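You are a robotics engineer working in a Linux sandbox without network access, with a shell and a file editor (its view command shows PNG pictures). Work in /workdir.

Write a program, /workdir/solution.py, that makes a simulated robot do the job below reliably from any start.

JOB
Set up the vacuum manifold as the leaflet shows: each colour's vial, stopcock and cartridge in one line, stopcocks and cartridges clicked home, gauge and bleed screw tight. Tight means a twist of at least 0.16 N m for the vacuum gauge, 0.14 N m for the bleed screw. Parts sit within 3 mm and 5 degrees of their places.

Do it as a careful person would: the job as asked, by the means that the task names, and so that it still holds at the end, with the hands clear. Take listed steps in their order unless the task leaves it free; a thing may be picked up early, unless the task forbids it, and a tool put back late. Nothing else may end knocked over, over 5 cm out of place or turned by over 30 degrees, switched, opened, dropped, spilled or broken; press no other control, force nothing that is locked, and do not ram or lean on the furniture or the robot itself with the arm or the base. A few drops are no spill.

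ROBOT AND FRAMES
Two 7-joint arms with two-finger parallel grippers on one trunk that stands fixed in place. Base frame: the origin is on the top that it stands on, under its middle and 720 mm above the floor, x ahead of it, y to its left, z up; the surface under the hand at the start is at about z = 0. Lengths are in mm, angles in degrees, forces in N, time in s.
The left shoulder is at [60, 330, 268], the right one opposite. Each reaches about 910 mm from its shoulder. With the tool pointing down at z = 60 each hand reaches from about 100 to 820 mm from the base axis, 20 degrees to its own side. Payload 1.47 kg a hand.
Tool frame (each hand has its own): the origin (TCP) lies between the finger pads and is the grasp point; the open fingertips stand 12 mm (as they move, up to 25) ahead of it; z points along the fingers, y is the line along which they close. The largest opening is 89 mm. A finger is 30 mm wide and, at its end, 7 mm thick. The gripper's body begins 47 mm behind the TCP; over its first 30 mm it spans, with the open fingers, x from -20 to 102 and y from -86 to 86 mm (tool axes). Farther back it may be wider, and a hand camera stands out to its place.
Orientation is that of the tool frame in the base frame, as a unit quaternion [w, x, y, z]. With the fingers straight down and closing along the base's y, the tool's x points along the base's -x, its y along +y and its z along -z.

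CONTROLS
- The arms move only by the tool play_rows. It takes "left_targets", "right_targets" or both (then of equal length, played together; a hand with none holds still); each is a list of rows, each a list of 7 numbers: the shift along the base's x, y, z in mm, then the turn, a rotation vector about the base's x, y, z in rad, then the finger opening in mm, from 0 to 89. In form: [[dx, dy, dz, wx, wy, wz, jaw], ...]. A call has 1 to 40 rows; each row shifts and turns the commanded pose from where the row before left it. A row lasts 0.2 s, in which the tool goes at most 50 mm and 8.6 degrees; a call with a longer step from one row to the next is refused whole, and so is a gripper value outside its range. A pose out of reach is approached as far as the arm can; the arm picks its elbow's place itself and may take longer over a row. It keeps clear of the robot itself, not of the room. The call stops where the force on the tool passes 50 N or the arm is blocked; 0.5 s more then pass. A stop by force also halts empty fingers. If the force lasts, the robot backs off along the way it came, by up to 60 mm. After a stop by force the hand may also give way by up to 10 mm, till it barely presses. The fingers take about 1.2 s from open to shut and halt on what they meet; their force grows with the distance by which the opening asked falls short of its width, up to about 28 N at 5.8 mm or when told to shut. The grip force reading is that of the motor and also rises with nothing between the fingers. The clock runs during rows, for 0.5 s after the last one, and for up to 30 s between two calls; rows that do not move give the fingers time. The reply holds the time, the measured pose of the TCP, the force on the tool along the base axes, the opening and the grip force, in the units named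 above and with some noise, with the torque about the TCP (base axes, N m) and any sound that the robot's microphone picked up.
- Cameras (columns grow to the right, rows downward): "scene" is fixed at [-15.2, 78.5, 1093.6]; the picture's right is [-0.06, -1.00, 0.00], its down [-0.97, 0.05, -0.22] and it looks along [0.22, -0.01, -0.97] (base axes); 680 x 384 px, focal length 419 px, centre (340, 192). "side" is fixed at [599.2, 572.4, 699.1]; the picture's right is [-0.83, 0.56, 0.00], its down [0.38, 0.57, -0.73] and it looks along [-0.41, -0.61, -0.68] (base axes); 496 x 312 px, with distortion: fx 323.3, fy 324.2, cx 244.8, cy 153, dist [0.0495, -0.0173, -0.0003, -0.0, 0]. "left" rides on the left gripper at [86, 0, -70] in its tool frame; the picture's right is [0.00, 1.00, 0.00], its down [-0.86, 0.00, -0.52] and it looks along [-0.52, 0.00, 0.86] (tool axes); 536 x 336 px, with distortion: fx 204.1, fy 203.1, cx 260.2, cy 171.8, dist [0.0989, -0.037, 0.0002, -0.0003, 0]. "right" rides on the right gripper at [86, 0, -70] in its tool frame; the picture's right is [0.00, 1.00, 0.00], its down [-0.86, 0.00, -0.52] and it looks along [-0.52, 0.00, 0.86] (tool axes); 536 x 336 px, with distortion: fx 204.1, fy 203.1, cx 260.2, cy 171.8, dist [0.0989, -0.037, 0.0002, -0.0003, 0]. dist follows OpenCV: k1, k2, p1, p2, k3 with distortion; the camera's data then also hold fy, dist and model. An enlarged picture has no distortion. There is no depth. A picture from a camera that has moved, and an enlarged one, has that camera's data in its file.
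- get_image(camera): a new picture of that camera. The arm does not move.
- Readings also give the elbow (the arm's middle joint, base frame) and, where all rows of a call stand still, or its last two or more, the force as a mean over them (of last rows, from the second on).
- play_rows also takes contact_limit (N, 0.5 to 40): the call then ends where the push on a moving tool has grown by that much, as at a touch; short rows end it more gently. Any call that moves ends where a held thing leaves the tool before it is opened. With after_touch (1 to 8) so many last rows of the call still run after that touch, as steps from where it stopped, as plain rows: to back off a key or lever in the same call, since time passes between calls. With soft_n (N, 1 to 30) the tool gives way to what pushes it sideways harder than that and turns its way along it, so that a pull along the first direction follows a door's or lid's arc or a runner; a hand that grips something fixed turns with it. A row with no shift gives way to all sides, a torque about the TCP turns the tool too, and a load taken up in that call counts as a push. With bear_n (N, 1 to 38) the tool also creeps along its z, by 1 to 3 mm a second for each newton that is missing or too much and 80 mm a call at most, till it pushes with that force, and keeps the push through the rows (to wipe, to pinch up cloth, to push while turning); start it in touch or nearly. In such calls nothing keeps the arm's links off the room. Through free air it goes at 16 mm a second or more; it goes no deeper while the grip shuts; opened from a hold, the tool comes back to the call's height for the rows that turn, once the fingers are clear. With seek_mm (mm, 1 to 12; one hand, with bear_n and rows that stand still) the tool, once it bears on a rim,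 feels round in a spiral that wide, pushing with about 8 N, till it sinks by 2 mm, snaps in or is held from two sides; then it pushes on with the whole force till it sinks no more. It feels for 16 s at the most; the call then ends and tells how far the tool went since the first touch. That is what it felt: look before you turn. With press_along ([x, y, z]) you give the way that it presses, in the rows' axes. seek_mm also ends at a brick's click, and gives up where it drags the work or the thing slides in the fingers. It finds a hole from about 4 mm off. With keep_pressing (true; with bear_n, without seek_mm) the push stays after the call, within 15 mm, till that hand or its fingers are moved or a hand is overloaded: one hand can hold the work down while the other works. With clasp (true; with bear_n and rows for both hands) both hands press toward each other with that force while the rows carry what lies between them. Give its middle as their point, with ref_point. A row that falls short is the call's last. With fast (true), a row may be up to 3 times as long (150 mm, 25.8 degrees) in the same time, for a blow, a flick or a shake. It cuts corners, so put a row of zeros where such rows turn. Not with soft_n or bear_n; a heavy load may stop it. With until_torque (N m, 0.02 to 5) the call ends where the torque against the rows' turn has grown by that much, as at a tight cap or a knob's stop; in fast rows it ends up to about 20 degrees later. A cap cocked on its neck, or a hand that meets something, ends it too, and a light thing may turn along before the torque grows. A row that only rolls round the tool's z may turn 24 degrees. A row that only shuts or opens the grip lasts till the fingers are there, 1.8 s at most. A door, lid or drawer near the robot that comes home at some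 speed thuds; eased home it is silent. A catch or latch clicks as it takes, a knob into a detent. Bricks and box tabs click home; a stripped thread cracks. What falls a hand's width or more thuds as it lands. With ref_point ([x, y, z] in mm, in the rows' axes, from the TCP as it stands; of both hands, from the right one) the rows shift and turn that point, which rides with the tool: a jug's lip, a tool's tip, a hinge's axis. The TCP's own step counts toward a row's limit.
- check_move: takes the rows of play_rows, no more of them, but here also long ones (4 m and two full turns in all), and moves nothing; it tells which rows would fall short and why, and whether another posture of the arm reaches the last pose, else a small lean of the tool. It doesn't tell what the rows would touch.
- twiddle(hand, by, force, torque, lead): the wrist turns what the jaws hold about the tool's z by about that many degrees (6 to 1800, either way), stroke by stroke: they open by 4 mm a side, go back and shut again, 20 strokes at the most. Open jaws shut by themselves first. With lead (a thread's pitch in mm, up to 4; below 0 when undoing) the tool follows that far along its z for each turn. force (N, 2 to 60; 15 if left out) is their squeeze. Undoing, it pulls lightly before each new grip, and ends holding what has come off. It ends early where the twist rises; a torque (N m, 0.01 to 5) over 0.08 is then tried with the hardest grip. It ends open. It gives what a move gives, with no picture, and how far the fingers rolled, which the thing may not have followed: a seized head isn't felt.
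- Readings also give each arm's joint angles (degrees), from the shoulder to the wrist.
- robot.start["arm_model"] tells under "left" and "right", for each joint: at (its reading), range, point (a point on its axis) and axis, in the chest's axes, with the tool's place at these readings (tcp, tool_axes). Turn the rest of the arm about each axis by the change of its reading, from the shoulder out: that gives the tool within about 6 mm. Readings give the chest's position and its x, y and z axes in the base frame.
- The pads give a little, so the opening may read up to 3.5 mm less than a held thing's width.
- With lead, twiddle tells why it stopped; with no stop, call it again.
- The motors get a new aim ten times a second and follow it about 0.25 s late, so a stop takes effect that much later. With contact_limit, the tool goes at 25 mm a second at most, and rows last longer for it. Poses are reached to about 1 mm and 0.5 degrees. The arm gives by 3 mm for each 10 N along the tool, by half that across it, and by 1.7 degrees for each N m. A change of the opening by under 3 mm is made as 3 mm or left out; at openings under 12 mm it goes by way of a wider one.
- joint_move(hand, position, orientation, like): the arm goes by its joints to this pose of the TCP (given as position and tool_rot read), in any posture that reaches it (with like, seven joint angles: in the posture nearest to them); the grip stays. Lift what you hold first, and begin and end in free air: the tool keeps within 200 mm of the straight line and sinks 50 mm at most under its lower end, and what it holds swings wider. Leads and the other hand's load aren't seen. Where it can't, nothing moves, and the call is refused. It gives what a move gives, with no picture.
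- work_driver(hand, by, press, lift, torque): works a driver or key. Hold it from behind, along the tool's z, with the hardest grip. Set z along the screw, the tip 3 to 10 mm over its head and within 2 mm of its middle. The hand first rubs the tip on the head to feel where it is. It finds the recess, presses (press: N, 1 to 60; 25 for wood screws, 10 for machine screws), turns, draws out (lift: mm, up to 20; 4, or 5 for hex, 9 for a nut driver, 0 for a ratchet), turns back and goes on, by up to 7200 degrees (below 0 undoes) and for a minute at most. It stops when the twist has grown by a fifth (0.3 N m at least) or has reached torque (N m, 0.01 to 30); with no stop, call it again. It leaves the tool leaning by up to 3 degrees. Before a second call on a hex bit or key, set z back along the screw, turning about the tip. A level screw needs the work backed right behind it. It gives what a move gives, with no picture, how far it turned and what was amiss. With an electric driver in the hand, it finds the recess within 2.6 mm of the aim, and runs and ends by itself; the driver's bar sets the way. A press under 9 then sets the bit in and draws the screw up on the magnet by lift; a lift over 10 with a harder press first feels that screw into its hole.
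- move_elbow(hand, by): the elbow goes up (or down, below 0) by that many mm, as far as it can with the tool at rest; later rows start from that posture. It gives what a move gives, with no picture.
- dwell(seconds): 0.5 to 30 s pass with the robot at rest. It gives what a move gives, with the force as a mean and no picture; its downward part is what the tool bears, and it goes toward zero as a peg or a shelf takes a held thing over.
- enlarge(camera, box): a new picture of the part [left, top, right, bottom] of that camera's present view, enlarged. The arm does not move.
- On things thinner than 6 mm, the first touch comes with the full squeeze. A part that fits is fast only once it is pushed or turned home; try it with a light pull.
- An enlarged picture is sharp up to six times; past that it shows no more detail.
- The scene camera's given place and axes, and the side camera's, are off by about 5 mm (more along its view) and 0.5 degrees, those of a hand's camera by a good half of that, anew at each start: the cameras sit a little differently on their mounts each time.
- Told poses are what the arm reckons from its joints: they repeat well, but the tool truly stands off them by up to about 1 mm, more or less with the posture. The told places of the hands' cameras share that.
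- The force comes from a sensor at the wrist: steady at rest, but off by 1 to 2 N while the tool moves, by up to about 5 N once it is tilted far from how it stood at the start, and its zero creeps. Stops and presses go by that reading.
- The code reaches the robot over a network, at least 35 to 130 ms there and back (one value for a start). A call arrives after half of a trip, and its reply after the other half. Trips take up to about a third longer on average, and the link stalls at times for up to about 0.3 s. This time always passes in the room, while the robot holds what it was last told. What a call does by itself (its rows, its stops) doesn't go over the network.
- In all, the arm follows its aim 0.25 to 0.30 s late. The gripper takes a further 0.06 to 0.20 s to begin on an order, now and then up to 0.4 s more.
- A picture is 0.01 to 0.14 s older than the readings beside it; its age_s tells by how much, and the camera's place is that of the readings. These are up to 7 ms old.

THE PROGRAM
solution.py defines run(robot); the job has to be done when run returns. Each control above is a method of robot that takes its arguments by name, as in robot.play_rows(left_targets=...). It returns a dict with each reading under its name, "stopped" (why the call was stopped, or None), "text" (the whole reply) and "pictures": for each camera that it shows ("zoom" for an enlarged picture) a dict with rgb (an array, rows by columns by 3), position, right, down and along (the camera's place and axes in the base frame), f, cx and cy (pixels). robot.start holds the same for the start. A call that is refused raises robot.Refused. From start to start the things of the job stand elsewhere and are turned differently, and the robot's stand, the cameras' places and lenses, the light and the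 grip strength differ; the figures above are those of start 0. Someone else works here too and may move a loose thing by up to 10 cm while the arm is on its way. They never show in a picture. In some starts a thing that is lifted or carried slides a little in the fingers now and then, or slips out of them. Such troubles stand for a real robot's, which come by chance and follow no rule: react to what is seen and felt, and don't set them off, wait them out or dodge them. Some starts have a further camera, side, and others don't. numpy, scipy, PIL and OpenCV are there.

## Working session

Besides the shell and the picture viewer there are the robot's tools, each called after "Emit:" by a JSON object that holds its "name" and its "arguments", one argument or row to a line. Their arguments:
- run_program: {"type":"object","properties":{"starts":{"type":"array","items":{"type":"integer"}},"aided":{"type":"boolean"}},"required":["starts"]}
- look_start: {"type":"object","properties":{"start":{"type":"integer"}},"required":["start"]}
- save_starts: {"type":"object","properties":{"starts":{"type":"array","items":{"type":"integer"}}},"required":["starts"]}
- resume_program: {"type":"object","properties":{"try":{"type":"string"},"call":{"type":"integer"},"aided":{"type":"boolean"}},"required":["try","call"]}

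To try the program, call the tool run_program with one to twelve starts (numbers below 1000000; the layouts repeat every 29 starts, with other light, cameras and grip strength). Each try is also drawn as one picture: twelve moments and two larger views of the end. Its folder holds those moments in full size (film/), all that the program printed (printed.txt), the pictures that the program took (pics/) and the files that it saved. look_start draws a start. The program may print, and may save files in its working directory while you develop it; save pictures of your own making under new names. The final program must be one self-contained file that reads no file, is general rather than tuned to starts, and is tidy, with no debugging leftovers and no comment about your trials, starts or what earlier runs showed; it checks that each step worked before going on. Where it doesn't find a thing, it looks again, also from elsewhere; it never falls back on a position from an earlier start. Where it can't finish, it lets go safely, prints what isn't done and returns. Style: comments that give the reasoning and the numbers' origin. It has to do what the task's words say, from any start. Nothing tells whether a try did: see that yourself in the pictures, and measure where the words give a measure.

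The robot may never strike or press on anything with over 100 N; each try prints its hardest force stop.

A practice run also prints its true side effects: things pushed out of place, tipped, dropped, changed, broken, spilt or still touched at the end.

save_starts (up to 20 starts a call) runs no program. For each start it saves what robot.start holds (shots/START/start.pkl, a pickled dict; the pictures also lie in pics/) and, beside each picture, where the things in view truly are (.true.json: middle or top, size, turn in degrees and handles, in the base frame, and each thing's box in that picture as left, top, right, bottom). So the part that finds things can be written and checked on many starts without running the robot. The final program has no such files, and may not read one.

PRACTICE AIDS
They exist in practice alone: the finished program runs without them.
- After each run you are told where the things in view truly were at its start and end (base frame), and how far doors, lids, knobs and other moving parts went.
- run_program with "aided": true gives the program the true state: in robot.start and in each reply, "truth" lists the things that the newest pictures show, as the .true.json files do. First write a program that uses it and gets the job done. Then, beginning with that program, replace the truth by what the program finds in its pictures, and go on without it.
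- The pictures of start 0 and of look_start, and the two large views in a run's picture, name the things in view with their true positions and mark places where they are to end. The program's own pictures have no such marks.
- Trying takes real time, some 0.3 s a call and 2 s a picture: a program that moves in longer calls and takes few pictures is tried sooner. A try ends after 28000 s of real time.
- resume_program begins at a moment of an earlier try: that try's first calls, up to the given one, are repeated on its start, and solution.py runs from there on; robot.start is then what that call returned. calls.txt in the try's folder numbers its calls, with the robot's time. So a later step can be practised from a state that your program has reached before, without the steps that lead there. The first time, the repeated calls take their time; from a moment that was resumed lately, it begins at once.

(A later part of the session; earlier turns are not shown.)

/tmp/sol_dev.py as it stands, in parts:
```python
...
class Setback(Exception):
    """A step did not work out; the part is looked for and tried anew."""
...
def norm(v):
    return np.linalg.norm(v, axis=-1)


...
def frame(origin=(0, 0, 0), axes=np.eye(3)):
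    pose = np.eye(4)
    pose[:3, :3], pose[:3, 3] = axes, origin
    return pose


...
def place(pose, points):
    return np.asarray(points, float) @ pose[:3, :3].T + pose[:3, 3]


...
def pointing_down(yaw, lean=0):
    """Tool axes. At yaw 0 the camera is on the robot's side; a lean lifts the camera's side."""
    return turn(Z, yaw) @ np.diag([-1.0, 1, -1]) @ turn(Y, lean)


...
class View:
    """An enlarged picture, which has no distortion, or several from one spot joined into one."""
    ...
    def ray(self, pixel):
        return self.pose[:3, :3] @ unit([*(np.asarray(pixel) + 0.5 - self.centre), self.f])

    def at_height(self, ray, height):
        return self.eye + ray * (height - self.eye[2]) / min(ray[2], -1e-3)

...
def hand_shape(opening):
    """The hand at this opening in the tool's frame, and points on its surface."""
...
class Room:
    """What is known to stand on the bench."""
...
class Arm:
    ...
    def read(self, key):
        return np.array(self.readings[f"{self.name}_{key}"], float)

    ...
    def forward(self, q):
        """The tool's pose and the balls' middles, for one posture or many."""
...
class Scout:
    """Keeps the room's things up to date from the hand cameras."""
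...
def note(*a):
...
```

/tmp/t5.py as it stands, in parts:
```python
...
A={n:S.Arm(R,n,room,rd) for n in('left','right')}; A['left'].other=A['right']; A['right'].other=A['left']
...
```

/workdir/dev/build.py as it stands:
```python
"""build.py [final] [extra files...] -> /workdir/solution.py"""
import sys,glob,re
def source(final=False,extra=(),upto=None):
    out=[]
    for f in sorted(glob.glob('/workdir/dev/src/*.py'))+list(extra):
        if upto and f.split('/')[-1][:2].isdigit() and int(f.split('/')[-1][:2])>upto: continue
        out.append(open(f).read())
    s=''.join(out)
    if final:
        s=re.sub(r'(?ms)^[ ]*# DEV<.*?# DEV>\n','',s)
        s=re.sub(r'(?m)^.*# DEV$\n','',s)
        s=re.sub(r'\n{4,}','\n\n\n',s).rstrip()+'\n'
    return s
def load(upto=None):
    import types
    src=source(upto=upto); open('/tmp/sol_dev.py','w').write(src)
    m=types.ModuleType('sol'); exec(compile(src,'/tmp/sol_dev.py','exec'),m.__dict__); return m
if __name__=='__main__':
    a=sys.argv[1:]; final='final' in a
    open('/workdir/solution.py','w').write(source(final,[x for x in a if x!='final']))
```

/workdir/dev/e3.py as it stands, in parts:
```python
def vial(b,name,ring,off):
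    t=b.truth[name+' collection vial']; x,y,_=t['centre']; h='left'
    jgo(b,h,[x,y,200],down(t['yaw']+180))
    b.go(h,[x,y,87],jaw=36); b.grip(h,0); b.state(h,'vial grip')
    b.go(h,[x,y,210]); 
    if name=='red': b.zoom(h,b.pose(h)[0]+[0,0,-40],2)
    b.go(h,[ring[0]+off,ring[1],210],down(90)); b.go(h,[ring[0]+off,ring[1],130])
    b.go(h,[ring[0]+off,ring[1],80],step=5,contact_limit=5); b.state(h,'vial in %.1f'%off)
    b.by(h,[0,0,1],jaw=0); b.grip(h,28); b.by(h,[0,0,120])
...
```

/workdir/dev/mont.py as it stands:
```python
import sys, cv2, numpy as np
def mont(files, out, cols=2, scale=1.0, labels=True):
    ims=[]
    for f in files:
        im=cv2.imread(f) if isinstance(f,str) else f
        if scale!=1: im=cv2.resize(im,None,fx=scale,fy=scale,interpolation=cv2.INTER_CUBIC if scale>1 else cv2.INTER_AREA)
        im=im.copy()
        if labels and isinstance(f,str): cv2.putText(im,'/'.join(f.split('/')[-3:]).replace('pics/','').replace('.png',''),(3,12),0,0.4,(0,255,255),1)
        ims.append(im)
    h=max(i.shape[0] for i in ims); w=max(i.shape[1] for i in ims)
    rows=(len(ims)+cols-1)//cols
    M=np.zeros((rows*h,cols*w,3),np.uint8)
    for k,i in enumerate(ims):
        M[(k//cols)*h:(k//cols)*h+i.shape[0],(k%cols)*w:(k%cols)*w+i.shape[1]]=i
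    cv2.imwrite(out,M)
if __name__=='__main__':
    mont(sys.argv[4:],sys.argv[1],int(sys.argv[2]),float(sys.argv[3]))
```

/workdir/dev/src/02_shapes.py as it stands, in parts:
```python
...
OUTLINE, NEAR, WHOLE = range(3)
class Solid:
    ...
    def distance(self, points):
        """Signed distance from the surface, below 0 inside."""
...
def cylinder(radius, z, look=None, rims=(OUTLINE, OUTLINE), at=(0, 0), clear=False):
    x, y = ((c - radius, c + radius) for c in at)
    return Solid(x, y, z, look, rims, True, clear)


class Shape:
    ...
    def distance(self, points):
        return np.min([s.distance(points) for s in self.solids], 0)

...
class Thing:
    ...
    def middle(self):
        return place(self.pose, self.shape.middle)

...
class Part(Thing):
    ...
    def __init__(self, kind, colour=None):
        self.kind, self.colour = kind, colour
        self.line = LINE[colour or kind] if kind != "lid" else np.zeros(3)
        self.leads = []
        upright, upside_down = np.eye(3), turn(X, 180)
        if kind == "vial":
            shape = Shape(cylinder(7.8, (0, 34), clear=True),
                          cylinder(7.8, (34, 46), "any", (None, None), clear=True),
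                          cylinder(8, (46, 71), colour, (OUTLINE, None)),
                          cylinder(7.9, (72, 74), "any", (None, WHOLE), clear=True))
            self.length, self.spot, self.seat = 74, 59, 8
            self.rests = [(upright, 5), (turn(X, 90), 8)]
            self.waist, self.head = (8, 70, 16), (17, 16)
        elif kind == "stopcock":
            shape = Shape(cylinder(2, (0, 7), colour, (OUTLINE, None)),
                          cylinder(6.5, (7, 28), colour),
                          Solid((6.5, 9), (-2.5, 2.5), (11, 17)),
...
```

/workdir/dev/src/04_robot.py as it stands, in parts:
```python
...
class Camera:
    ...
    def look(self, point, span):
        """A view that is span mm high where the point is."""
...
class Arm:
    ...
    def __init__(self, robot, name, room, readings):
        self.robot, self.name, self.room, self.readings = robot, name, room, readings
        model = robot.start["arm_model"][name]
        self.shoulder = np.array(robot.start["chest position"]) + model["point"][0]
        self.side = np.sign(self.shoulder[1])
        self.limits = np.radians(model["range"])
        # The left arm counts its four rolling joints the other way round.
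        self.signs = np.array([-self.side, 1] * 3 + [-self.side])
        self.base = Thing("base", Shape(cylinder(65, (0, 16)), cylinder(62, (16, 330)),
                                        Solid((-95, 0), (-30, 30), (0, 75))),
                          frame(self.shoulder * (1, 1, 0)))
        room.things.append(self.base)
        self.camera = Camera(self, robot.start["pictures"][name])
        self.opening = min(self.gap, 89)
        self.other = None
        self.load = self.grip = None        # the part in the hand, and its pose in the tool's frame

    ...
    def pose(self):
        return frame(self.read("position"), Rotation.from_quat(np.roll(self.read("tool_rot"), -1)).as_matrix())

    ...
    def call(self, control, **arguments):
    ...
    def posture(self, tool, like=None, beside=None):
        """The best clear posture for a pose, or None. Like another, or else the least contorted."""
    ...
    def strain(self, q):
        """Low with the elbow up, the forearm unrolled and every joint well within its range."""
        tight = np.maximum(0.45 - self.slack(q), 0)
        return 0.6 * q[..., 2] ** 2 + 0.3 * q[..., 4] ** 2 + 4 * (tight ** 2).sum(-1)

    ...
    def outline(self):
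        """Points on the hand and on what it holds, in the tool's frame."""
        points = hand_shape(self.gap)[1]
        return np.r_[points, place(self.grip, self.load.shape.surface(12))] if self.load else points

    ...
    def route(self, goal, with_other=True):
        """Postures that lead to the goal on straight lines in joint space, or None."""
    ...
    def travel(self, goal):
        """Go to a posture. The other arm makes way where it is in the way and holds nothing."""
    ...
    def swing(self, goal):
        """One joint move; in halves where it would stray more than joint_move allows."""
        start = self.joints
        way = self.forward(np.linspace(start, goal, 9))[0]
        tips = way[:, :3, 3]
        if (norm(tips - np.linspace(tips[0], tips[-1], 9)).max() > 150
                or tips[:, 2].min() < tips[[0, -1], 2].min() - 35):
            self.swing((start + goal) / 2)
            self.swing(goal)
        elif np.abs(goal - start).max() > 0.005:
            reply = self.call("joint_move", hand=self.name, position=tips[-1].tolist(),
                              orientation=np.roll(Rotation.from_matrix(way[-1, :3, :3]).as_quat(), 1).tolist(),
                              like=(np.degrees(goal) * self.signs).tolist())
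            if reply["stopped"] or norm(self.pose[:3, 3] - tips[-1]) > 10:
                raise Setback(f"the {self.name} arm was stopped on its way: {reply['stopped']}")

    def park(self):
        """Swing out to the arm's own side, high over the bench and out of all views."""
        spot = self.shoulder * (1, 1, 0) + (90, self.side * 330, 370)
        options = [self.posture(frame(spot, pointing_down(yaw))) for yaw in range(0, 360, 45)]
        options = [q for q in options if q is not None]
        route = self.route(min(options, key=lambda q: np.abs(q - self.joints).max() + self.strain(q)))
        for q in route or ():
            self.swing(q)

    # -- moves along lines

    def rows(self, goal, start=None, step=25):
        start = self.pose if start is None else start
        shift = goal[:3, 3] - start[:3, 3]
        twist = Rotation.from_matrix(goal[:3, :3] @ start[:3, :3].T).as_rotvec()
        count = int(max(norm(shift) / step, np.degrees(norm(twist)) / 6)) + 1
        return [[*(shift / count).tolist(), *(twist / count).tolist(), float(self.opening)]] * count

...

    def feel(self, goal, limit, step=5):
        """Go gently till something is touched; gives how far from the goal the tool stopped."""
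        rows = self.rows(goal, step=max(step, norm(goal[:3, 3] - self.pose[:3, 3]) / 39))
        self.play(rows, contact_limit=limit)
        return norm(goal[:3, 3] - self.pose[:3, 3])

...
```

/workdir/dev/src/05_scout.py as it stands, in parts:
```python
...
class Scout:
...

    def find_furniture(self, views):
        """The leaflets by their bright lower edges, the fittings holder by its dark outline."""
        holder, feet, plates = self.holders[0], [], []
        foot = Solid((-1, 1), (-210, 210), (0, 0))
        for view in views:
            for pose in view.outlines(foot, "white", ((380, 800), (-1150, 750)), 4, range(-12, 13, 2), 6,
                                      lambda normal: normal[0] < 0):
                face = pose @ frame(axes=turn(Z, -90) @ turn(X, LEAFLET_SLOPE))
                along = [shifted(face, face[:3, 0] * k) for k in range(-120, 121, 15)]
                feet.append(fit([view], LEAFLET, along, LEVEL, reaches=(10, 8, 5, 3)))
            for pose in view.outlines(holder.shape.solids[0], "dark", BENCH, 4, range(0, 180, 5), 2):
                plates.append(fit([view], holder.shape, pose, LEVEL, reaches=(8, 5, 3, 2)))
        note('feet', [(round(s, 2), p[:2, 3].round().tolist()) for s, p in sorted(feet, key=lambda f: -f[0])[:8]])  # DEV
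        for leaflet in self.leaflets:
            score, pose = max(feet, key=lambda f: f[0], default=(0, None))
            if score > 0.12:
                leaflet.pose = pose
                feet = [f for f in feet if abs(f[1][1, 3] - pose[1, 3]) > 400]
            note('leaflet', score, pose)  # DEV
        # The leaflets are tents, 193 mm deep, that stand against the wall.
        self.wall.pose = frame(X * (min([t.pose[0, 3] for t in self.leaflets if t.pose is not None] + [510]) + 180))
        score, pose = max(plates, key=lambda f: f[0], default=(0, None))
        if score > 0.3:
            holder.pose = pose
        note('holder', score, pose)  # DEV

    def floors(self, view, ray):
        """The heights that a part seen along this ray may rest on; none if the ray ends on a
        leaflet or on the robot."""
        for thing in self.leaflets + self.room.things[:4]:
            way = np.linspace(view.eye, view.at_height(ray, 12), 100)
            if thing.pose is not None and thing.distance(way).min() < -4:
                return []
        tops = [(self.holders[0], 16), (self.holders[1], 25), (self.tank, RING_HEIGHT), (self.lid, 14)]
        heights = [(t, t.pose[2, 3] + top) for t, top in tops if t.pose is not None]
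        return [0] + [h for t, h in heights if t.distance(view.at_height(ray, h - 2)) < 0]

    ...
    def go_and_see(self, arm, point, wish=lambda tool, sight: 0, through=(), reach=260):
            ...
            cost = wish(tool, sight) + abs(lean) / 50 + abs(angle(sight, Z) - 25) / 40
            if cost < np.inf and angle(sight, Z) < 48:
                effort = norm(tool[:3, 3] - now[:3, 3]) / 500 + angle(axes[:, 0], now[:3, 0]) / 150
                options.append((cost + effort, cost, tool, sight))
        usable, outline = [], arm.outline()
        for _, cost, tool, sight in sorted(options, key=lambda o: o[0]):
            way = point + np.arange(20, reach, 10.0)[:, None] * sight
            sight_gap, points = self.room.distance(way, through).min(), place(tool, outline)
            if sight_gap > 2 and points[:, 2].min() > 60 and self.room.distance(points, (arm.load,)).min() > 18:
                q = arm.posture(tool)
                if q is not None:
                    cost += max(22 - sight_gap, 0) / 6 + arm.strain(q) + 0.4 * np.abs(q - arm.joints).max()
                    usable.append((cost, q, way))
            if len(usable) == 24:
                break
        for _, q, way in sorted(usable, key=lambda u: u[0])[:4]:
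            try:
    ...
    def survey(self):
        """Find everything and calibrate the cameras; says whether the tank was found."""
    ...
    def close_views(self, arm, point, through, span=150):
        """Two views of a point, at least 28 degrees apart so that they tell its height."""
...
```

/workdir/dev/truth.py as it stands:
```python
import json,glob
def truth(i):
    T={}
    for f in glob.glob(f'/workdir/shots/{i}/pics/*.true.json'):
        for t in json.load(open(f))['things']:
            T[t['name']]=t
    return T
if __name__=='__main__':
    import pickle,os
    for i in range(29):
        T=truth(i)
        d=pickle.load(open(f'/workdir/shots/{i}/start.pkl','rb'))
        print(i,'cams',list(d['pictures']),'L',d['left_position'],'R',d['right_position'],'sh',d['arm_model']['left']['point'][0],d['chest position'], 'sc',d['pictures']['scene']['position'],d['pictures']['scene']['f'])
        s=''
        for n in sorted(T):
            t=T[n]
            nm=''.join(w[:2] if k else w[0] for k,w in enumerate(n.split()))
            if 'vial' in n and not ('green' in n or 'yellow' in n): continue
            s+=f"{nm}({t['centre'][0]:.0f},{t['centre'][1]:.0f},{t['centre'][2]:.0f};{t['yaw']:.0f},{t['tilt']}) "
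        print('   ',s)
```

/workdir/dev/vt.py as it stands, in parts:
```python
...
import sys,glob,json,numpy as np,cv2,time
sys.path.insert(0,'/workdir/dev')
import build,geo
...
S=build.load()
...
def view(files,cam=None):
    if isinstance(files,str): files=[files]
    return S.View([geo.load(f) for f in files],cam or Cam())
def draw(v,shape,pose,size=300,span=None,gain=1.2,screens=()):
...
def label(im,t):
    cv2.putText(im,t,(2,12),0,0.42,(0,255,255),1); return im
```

```bash
cd /workdir && cat > /tmp/t6.py <<'E'
exec(open('/tmp/t5.py').read().split("if __name__")[0])
def segd(P,a,b):
    t=np.clip(((P-a)@(b-a))/((b-a)@(b-a)),0,1); return S.norm(P-a-t[...,None]*(b-a))
out=[]
for d in D:
    a=A[d['arm']]; way=np.linspace(d['q0'],d['goal'],25)
    tool,balls=a.forward(way); ot,ob=a.other.forward(d['other'])
    pts=S.hand_shape(d['gap'])[1]; P=np.einsum('nij,pj->npi',tool[:,:3,:3],pts)+tool[:,None,:3,3]
    sh=a.other.shoulder
    f=[(S.norm(balls[:,:,None]-ob)-a.RADII[:,None]-a.RADII).min(), (S.norm(P[:,:,None]-ob)-a.RADII).min(), segd(balls[:,4:],sh*(1,1,0),sh).min(), segd(tool[:,:3,3],sh*(1,1,0),sh).min(), S.norm(balls-sh).min(),S.norm(tool[:,:3,3]-sh).min()]
    bad=d['q1'] is None
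    out.append((bad,f,d))
for bad,f,d in sorted(out,key=lambda o:o[1][0])[:75]:
    print('REF' if bad else '   ',np.array(f),'hob %.0f'%d['f']['h_obase'],np.degrees(d['other']))
print(np.degrees(A['left'].limits))
E
python /tmp/t6.py
```

```text
1200 32 {None, 'joint_move was refused: it found no way there; nothing moved'}
REF [  4.  41. 184. 244. 184. 250.] hob 55 [-63. -26.  -9. 118.  -4.  88.  64.]
REF [ 12.  35. 178. 184. 178. 217.] hob 44 [ 77. -26.  -1. 118.  -1.  87. 120.]
REF [ 15.  41. 180. 247. 180. 251.] hob 49 [-71. -26.  -3. 118.  -1.  88. 106.]
REF [ 15.  77. 167. 260. 167. 293.] hob 82 [ 76. -26.  -1. 118.  -0.  87.  30.]
    [ 20.  37. 204. 174. 204. 205.] hob 38 [ -68.  -26.   -5.  118.   -2.   87. -118.]
REF [ 21.  30. 222. 165. 222. 194.] hob 30 [  47.   37. -141.  117.   23.   93.  171.]
    [ 22.  51. 212. 202. 212. 235.] hob 55 [ -68.  -26.   -5.  118.   -2.   87. -118.]
REF [ 23.  47. 165. 228. 165. 263.] hob 43 [-63. -26.  -9. 118.  -4.  88.  64.]
    [ 29.  79. 248. 272. 248. 274.] hob 99 [-71. -26.  -3. 118.  -1.  88. 106.]
REF [ 35.  24. 160. 151. 160. 200.] hob 34 [ 76. -26.  -1. 118.  -0.  87. -60.]
REF [ 35.  19. 161. 150. 161. 195.] hob 28 [ 72. -26.   3. 118.   1.  88. 119.]
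    [ 37.  74. 226. 216. 226. 245.] hob 97 [ -72.  -26.   -2.  118.   -1.   87. -119.]
    [ 37.  76. 242. 279. 242. 299.] hob 82 [  47.   37. -141.  117.   23.   93.  171.]
    [ 38.  75. 226. 216. 226. 245.] hob 97 [ -72.  -26.   -2.  118.   -1.   87. -119.]
REF [ 38. 107. 201. 298. 201. 318.] hob 116 [ 77. -26.  -2. 118.  -1.  87. 120.]
    [ 41.  53. 228. 198. 228. 211.] hob 67 [ 72. -26.   2. 118.   1.  88. 119.]
REF [ 41.  21. 184. 179. 184. 231.] hob 24 [ 42. -29.  24. 118.  11.  89. 153.]
    [ 42.  52. 229. 196. 229. 209.] hob 65 [ 72. -26.   2. 118.   1.  88. 119.]
    [ 42.  74. 211. 205. 211. 246.] hob 73 [-71. -26.  -2. 118.  -1.  88. 106.]
    [ 43.  77. 212. 206. 212. 247.] hob 87 [-71. -26.  -2. 118.  -1.  88. 106.]
    [ 46. 109. 295. 326. 295. 343.] hob 134 [  47.   37. -141.  117.   23.   93.  171.]
    [ 46.  68. 207. 206. 207. 241.] hob 66 [-70. -26.  -3. 118.  -1.  87.  17.]
    [ 46.  89. 244. 283. 244. 292.] hob 113 [-71. -26.  -2. 118.  -1.  88. 106.]
REF [ 47.  38. 240. 198. 240. 218.] hob 44 [-71. -26.  -3. 118.  -1.  88. 106.]
    [ 47.  89. 244. 282. 244. 291.] hob 113 [-71. -26.  -3. 118.  -1.  88. 106.]
    [ 47.  39. 241. 228. 241. 236.] hob 66 [  47.   37. -141.  117.   23.   93.  171.]
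REF [ 48. 133. 214. 357. 214. 361.] hob 143 [ -72.  -26.   -2.  118.   -1.   87. -119.]
REF [ 48.  32. 164. 186. 164. 212.] hob 40 [ 42. -29.  24. 118.  11.  89. 153.]
REF [ 50. 141. 173. 333. 173. 363.] hob 135 [ 77. -26.  -2. 118.  -1.  87. 120.]
    [ 51.  55. 200. 187. 200. 218.] hob 69 [ 60. -26.  11. 118.   5.  88. 115.]
    [ 51.  80. 169. 265. 169. 282.] hob 87 [  28.  -71.  -44.  112.  -50.  121. -155.]
    [ 52.  55. 200. 187. 200. 218.] hob 69 [ 60. -26.  11. 118.   5.  88. 115.]
REF [ 54.  65. 172. 239. 172. 281.] hob 63 [  28.  -71.  -44.  112.  -50.  121. -155.]
REF [ 54.  32. 170. 168. 170. 184.] hob 41 [  28.  -71.  -44.  112.  -50.  121. -155.]
REF [ 55.  73. 189. 268. 189. 277.] hob 83 [-70. -26.  -3. 118.  -1.  87.  17.]
    [ 55. 101. 271. 293. 271. 295.] hob 134 [-71. -26.  -3. 118.  -1.  88. 106.]
    [ 57.  72. 207. 206. 207. 262.] hob 66 [-70. -26.  -3. 118.  -1.  87.  17.]
    [ 60.  73. 219. 203. 219. 229.] hob 88 [ -69.  -26.   -4.  118.   -2.   88. -118.]
    [ 60.  73. 219. 203. 219. 228.] hob 88 [ -69.  -26.   -4.  118.   -2.   88. -118.]
REF [ 61. 132. 187. 355. 187. 365.] hob 139 [-71. -26.  -3. 118.  -1.  88. 106.]
REF [ 61.  48. 184. 186. 184. 211.] hob 47 [ 76. -26.  -1. 118.  -0.  87. -60.]
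REF [ 62.  37. 178. 213. 178. 241.] hob 40 [ 42. -29.  24. 118.  11.  89. 153.]
    [ 69.  48. 226. 215. 226. 271.] hob 43 [ 61. -26.  10. 118.   5.  88. 115.]
    [ 71.  46. 242. 186. 242. 205.] hob 53 [ 76. -26.  -1. 118.  -0.  87. -60.]
    [ 72.  45. 256. 185. 256. 204.] hob 54 [ 76. -26.  -1. 118.  -0.  87. -60.]
REF [ 72.  24. 225. 182. 225. 190.] hob 34 [-63. -26.  -9. 118.  -4.  88.  64.]
    [ 72.  75. 212. 204. 212. 239.] hob 85 [ 71. -26.   3. 118.   1.  88. 119.]
    [ 73.  43. 213. 152. 213. 186.] hob 51 [ 42. -29.  24. 118.  11.  89. 153.]
    [ 73.  51. 213. 153. 213. 187.] hob 59 [ 42. -29.  24. 118.  11.  89. 153.]
    [ 73.  75. 212. 204. 212. 239.] hob 85 [ 72. -26.   3. 118.   1.  88. 119.]
    [ 74. 178. 332. 387. 332. 387.] hob 199 [ 76. -26.  -1. 118.  -0.  87.  30.]
    [ 74. 164. 240. 372. 240. 373.] hob 172 [ 76. -26.  -1. 118.  -0.  87.  30.]
    [ 74.  69. 300. 252. 300. 253.] hob 113 [-70. -26.  -3. 118.  -1.  87.  17.]
    [ 74.  96. 266. 252. 266. 271.] hob 113 [-70. -26.  -3. 118.  -1.  87.  17.]
    [ 80.  72. 266. 258. 266. 284.] hob 81 [-71. -26.  -2. 118.  -1.  88. 106.]
    [ 80.  90. 249. 268. 249. 271.] hob 99 [ -69.  -26.   -5.  118.   -2.   88. -118.]
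    [ 80.  72. 266. 258. 266. 284.] hob 82 [-71. -26.  -3. 118.  -1.  88. 106.]
    [ 81.  79. 197. 265. 197. 282.] hob 88 [  28.  -71.  -44.  112.  -50.  121. -155.]
REF [ 81.  48. 218. 206. 218. 212.] hob 58 [ 76. -26.  -1. 118.  -0.  87.  30.]
REF [ 81.  48. 218. 206. 218. 212.] hob 58 [ 76. -26.  -1. 118.  -0.  87.  30.]
    [ 81.  91. 250. 269. 250. 272.] hob 101 [ -69.  -26.   -5.  118.   -2.   88. -118.]
    [ 81. 151. 208. 370. 208. 374.] hob 159 [ 42. -29.  24. 118.  11.  89. 153.]
    [ 83. 152. 209. 371. 209. 375.] hob 159 [ 42. -29.  24. 118.  11.  89. 153.]
    [ 84. 173. 277. 373. 277. 373.] hob 174 [ 76. -26.  -1. 118.  -0.  87.  30.]
    [ 85.  55. 234. 216. 234. 277.] hob 44 [ 61. -26.  10. 118.   5.  88. 115.]
    [ 85. 165. 241. 373. 241. 373.] hob 173 [ 76. -26.  -1. 118.  -0.  87.  30.]
    [ 85.  52. 218. 206. 218. 234.] hob 58 [ 76. -26.  -1. 118.  -0.  87.  30.]
    [ 85. 217. 218. 412. 220. 427.] hob 221 [-70. -26.  -3. 118.  -1.  87.  17.]
    [ 85.  52. 219. 206. 219. 234.] hob 58 [ 76. -26.  -1. 118.  -0.  87.  30.]
    [ 86. 220. 236. 412. 236. 413.] hob 231 [-70. -26.  -3. 118.  -1.  87.  17.]
    [ 86. 173. 204. 389. 204. 407.] hob 172 [  28.  -71.  -44.  112.  -50.  121. -155.]
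    [ 86.  91. 305. 248. 305. 269.] hob 118 [  47.   37. -141.  117.   23.   93.  171.]
    [ 86. 173. 204. 389. 204. 407.] hob 172 [  28.  -71.  -44.  112.  -50.  121. -155.]
    [ 88.  56. 243. 268. 243. 273.] hob 65 [ 42. -29.  24. 118.  11.  89. 153.]
    [ 88. 320. 717. 999. 599. 999.] hob 823 [-46.  39. -22.  78.  -6.  61. 149.]
[[-175.  175.]
 [-116.  118.]
 [-175.  175.]
 [  -3.  181.]
 [-175.  175.]
 [ -95.  178.]
 [-175.  175.]]
```

```bash
cd /workdir && cat dev/geo.py; python - <<'E'
import sys; sys.path.insert(0,'dev')
from vt import *
v=view(['runs/011_start11/pics/%03d_zoom.png'%i for i in range(5,11)])
for uv in [(115,10),(175,180),(268,380)]:
    print('floor line',v.at_height(v.ray(np.array(uv)/.7),-720))
for uv in [(187,10),(295,380)]:
    print('table edge',v.at_height(v.ray(np.array(uv)/.7),0))
E
```

```text
import json, numpy as np, cv2
def load(f):
    c=json.load(open(f.replace('.png','.json')))
    for k in('position','right','down','along'): c[k]=np.array(c[k],float)
    c['bgr']=cv2.imread(f); c['rgb']=c['bgr'][...,::-1].copy(); return c
def proj(c,P):
    d=np.asarray(P,float)-c['position']; z=d@c['along']; x=d@c['right']/z; y=d@c['down']/z
    if 'dist' in c:
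        k1,k2,p1,p2,k3=c['dist']; r=x*x+y*y; s=1+k1*r+k2*r*r+k3*r**3
        x,y=x*s+2*p1*x*y+p2*(r+2*x*x), y*s+p1*(r+2*y*y)+2*p2*x*y
    return np.stack([c['cx']+c['f']*x,c['cy']+c.get('fy',c['f'])*y],-1)
def ortho(c,o,ex,ey,w,h,res):
    u,v=np.meshgrid(np.arange(-w/2,w/2,res),np.arange(-h/2,h/2,res))
    P=np.array(o,float)+u[...,None]*np.array(ex,float)+v[...,None]*np.array(ey,float)
    uv=proj(c,P).astype(np.float32)
    return cv2.remap(c['bgr'],uv[...,0]-.5,uv[...,1]-.5,cv2.INTER_CUBIC)
def grid(im,res,step=10):
    im=im.copy();h,w=im.shape[:2]
    for k in range(-40,41):
        x=int(round(w/2+k*step/res)); y=int(round(h/2+k*step/res))
        if 0<=x<w:
            cv2.line(im,(x,0),(x,8),(0,0,255),1); cv2.putText(im,str(k*step),(x-8,20),0,0.33,(0,0,255))
            im[::6,x]=(255,255,0)
        if 0<=y<h:
            cv2.line(im,(0,y),(8,y),(0,0,255),1); cv2.putText(im,str(k*step),(10,y+4),0,0.33,(0,0,255))
            im[y,::6]=(255,255,0)
    return im
floor line [ 623.97781025 1110.16360045 -720.        ]
floor line [ 186.24537066 1122.36442162 -720.        ]
floor line [-695.76491414 1045.63392569 -720.        ]
table edge [531.97517076 516.29379297   0.        ]
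table edge [-15.45675246 517.74618676   0.        ]
```

```bash
cd /workdir
cat > dev/rv.py <<'E'
# reload the views of a d1 run
import sys,pickle; sys.path.insert(0,'/workdir/dev')
from vt import *
def quiet(): S.note=lambda *a: None
def loud(): S.note=lambda *a: print(*[np.round(x[:3,3],1).tolist()+np.round(x[:3,2],2).tolist() if isinstance(x,np.ndarray) and x.shape==(4,4) else (round(float(x),2) if isinstance(x,float) else x) for x in a])
class Run:
    def __init__(s,d):
        s.dir=f'/workdir/runs/{d}'; s.start=int(d.split('start')[1]); s.o=o=pickle.load(open(s.dir+'/out.pkl','rb'))
        class R: start=pickle.load(open(f'/workdir/shots/{s.start%29}/start.pkl','rb'))
        s.room=S.Room(); rd=dict(R.start); s.A={n:S.Arm(R,n,s.room,rd) for n in('left','right')}
        s.A['left'].other=s.A['right']; s.A['right'].other=s.A['left']
        for n,a in s.A.items(): a.camera.correction=o['corr'][n]; a.camera.gains=o['gains'][n]
        s.sc=sc=S.Scout(s.room,list(s.A.values())); sc.tank.pose=o['tank']
        for t,p in zip(sc.holders+sc.leaflets,o['furniture']): t.pose=p
        for p in sc.parts+[sc.lid]: p.pose=o['lead'][p.name]
        s.P={p.name:p for p in sc.parts+[sc.lid]}
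        files=sorted(glob.glob(s.dir+'/pics/*_zoom.png')); s.files=[]; k=0
        for n,cx in o['views']: s.files.append((n,files[k:k+len(cx)])); k+=len(cx)
        s.T=truth(s.start%29); s.cache={}
    def view(s,i):
        if i not in s.cache: n,f=s.files[i]; s.cache[i]=view(f,s.A[n].camera)
        return s.cache[i]
    def used(s,name): return [s.view(i) for i in range(*s.o['used'][name])]
    def true(s,name): return s.T.get(name.replace(' vial',' collection vial'))
E
python - <<'E'
import sys; sys.path.insert(0,'dev')
from rv import *
ims=[]
for d in ('013_start11','013_start17'):
    r=Run(d)
    for c in S.COLOURS:
        p=r.P[c+' vial']; t=r.true(p.name); pose=S.frame(np.array(t['centre'])-(0,0,37))
        for v in r.used(p.name)[:2]: ims.append(label(draw(v,p.shape,pose,380,95,screens=r.sc.holders),d+c))
mont(ims,'view/a.png',4)
E
```

```text
(no output)
```

View /workdir/view/a.png

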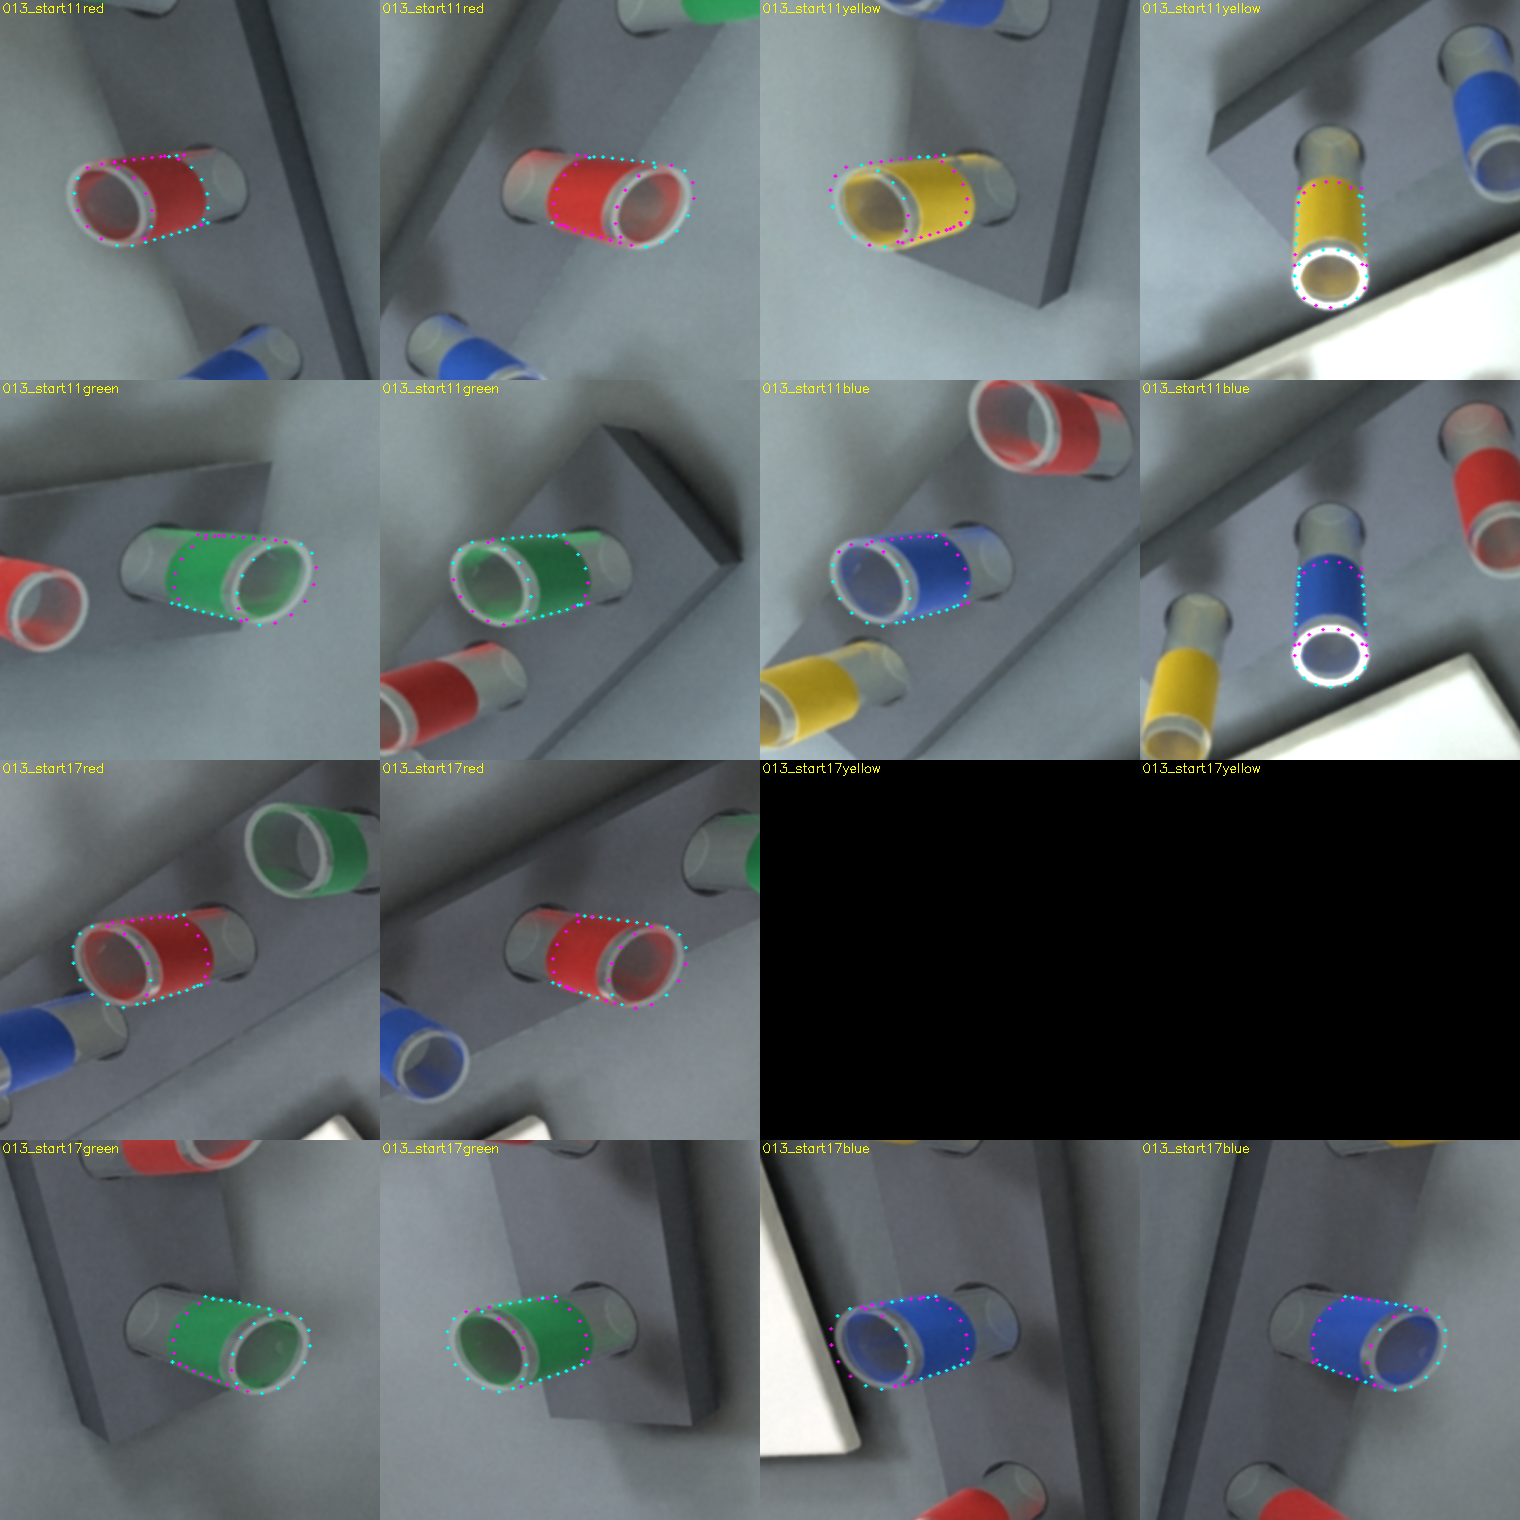

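```bash
cd /workdir && python - <<'E'
p='dev/src/04_robot.py'; s=open(p).read()
s=s.replace('''        self.limits = np.radians(model["range"])
''','''        self.limits = np.radians(model["range"])
        # Folded farther than this, the shoulder, the elbow or the wrist would meet the arm itself.
        self.limits[1, 0], self.limits[3, 1], self.limits[5, 1] = np.radians([-88, 174, 142])
''')
old=s[s.index("        elif np.abs(goal - start).max() > 0.005:"):s.index("    # -- moves along lines")]
new='''        elif np.abs(goal - start).max() > 0.005:
            try:
                reply = self.call("joint_move", hand=self.name, position=tips[-1].tolist(),
                                  orientation=np.roll(Rotation.from_matrix(way[-1, :3, :3]).as_quat(), 1).tolist(),
                                  like=(np.degrees(goal) * self.signs).tolist())
            except Setback:
                # Joint moves keep farther from the other arm than rows do: go the same way by rows.
                if not self.reaches(*way[1:]):
                    raise
                return self.glide(*way[1:], step=45)
            if reply["stopped"] or norm(self.pose[:3, 3] - tips[-1]) > 10:
                raise Setback(f"the {self.name} arm was stopped on its way: {reply['stopped']}")

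    def park(self):
        """Swing out to the arm's own side, high over the bench and out of all views."""
        spot = self.shoulder * (1, 1, 0) + (170, self.side * 380, 400)
        options = [self.posture(frame(spot, pointing_down(yaw))) for yaw in range(0, 360, 45)]
        options = [q for q in options if q is not None]
        if options and norm(self.pose[:3, 3] - spot) > 20:
            for q in self.route(min(options, key=lambda q: np.abs(q - self.joints).max() + self.strain(q))) or ():
                self.swing(q)

'''
s=s.replace(old,new)
old=s[s.index("    def rows(self, goal"):s.index("    def feel(self")]
new='''    def rows(self, *goals, step=25, swivel=7):
        """Rows that lead through these poses, none longer than step or turning more than swivel."""
        rows = []
        for start, goal in zip((self.pose,) + goals, goals):
            shift = goal[:3, 3] - start[:3, 3]
            twist = Rotation.from_matrix(goal[:3, :3] @ start[:3, :3].T).as_rotvec()
            count = int(max(norm(shift) / step, np.degrees(norm(twist)) / swivel)) + 1
            rows += [[*(shift / count).tolist(), *(twist / count).tolist(), float(self.opening)]] * count
        return rows

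    def play(self, rows, **options):
        return self.call("play_rows", **{f"{self.name}_targets": rows}, **options)

    def reaches(self, *goals):
        """Whether the controller can take the tool through these poses on straight lines."""
        rows = self.rows(*goals, step=200, swivel=60)
        return "short" not in self.call("check_move", **{f"{self.name}_targets": rows})["text"]

    def glide(self, *goals, step=25):
        rows = self.rows(*goals, step=step)
        for k in range(0, len(rows), 40):
            reply = self.play(rows[k:k + 40])
            if reply["stopped"]:
                raise Setback(f"the {self.name} hand was stopped: {reply['stopped']}")

'''
s=s.replace(old,new)
open(p,'w').write(s)
p='dev/src/05_scout.py'; s=open(p).read()
s=s.replace("points[:, 2].min() > 60 and","points[:, 2].min() > 110 and")
s=s.replace('''        for thing in self.leaflets + self.room.things[:4]:
            way = np.linspace(view.eye, view.at_height(ray, 12), 100)
''','''        way = np.linspace(view.eye, view.at_height(ray, 12), 100)
        if min(norm((way[-1] - arm.shoulder)[:2]) for arm in self.arms) > 760:
            return []
        for thing in self.leaflets + self.room.things[:5]:
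''')
s=s.replace("none if the ray ends on a\n        leaflet or on the robot.","none if the ray ends out of\n        reach, on a leaflet, on the wall or on the robot.")
open(p,'w').write(s)
p='dev/src/02_shapes.py'; s=open(p).read()
s=s.replace("cylinder(8, (46, 71), colour, (OUTLINE, None))","cylinder(8, (44, 68), colour, (OUTLINE, None))")
open(p,'w').write(s)
E
cat > dev/d1.py <<'E'
def run(robot):
    import time
    room, readings = Room(), dict(robot.start)
    arms = [Arm(robot, n, room, readings) for n in ("left", "right")]
    arms[0].other, arms[1].other = arms[1], arms[0]
    sc = Scout(room, arms); t0 = time.time()
    import pickle
    VIEWS = []
    oldinit = View.__init__
    def init(self, pictures, camera):
        oldinit(self, pictures, camera); VIEWS.append((camera.arm.name, [float(p['cx']) for p in pictures]))
    View.__init__ = init
    sc.survey(); note('SURVEYED', time.time() - t0, time.process_time())
    out = dict(tank=sc.tank.pose, corr={a.name: a.camera.correction for a in arms}, gains={a.name: a.camera.gains for a in arms},
               furniture=[t.pose for t in sc.holders + sc.leaflets], lead={p.name: p.pose for p in sc.parts + [sc.lid]}, exact={}, views=VIEWS, nsurvey=len(VIEWS), used={})
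    for part in [sc.lid] + sc.parts:
        n = len(VIEWS)
        if part.pose is not None:
            arm = arms[0] if part.pose[1, 3] > 0 else arms[1]
            if norm((part.middle - arm.shoulder)[:2]) < 170 and norm((part.middle - arm.other.shoulder)[:2]) < 720: arm = arm.other
            try:
                sc.close_views(arm, part.middle, (part,), 260 if part is sc.lid else 150)
                options = []
                for yaw in range(0, 360, 45):
                    tool = frame(part.middle * (1, 1, 0) + Z * (part.middle[2] * 2 + 85), pointing_down(yaw))
                    q = arm.posture(tool, None, arm.other.joints)
                    if q is not None and room.distance(place(tool, arm.outline())).min() > 15: options.append(q)
                if options:
                    arm.travel(min(options, key=lambda q: np.abs(q - arm.joints).max()))
                    arm.camera.look(part.middle, 260 if part is sc.lid else 130)
            except Setback as e:
                note('SETBACK', e)
        out['used'][part.name] = (n, len(VIEWS))
        pickle.dump(out, open('out.pkl', 'wb'))
    note('DONE', time.time() - t0, time.process_time())
E
python dev/build.py dev/d1.py
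```

```text
(no output)
```

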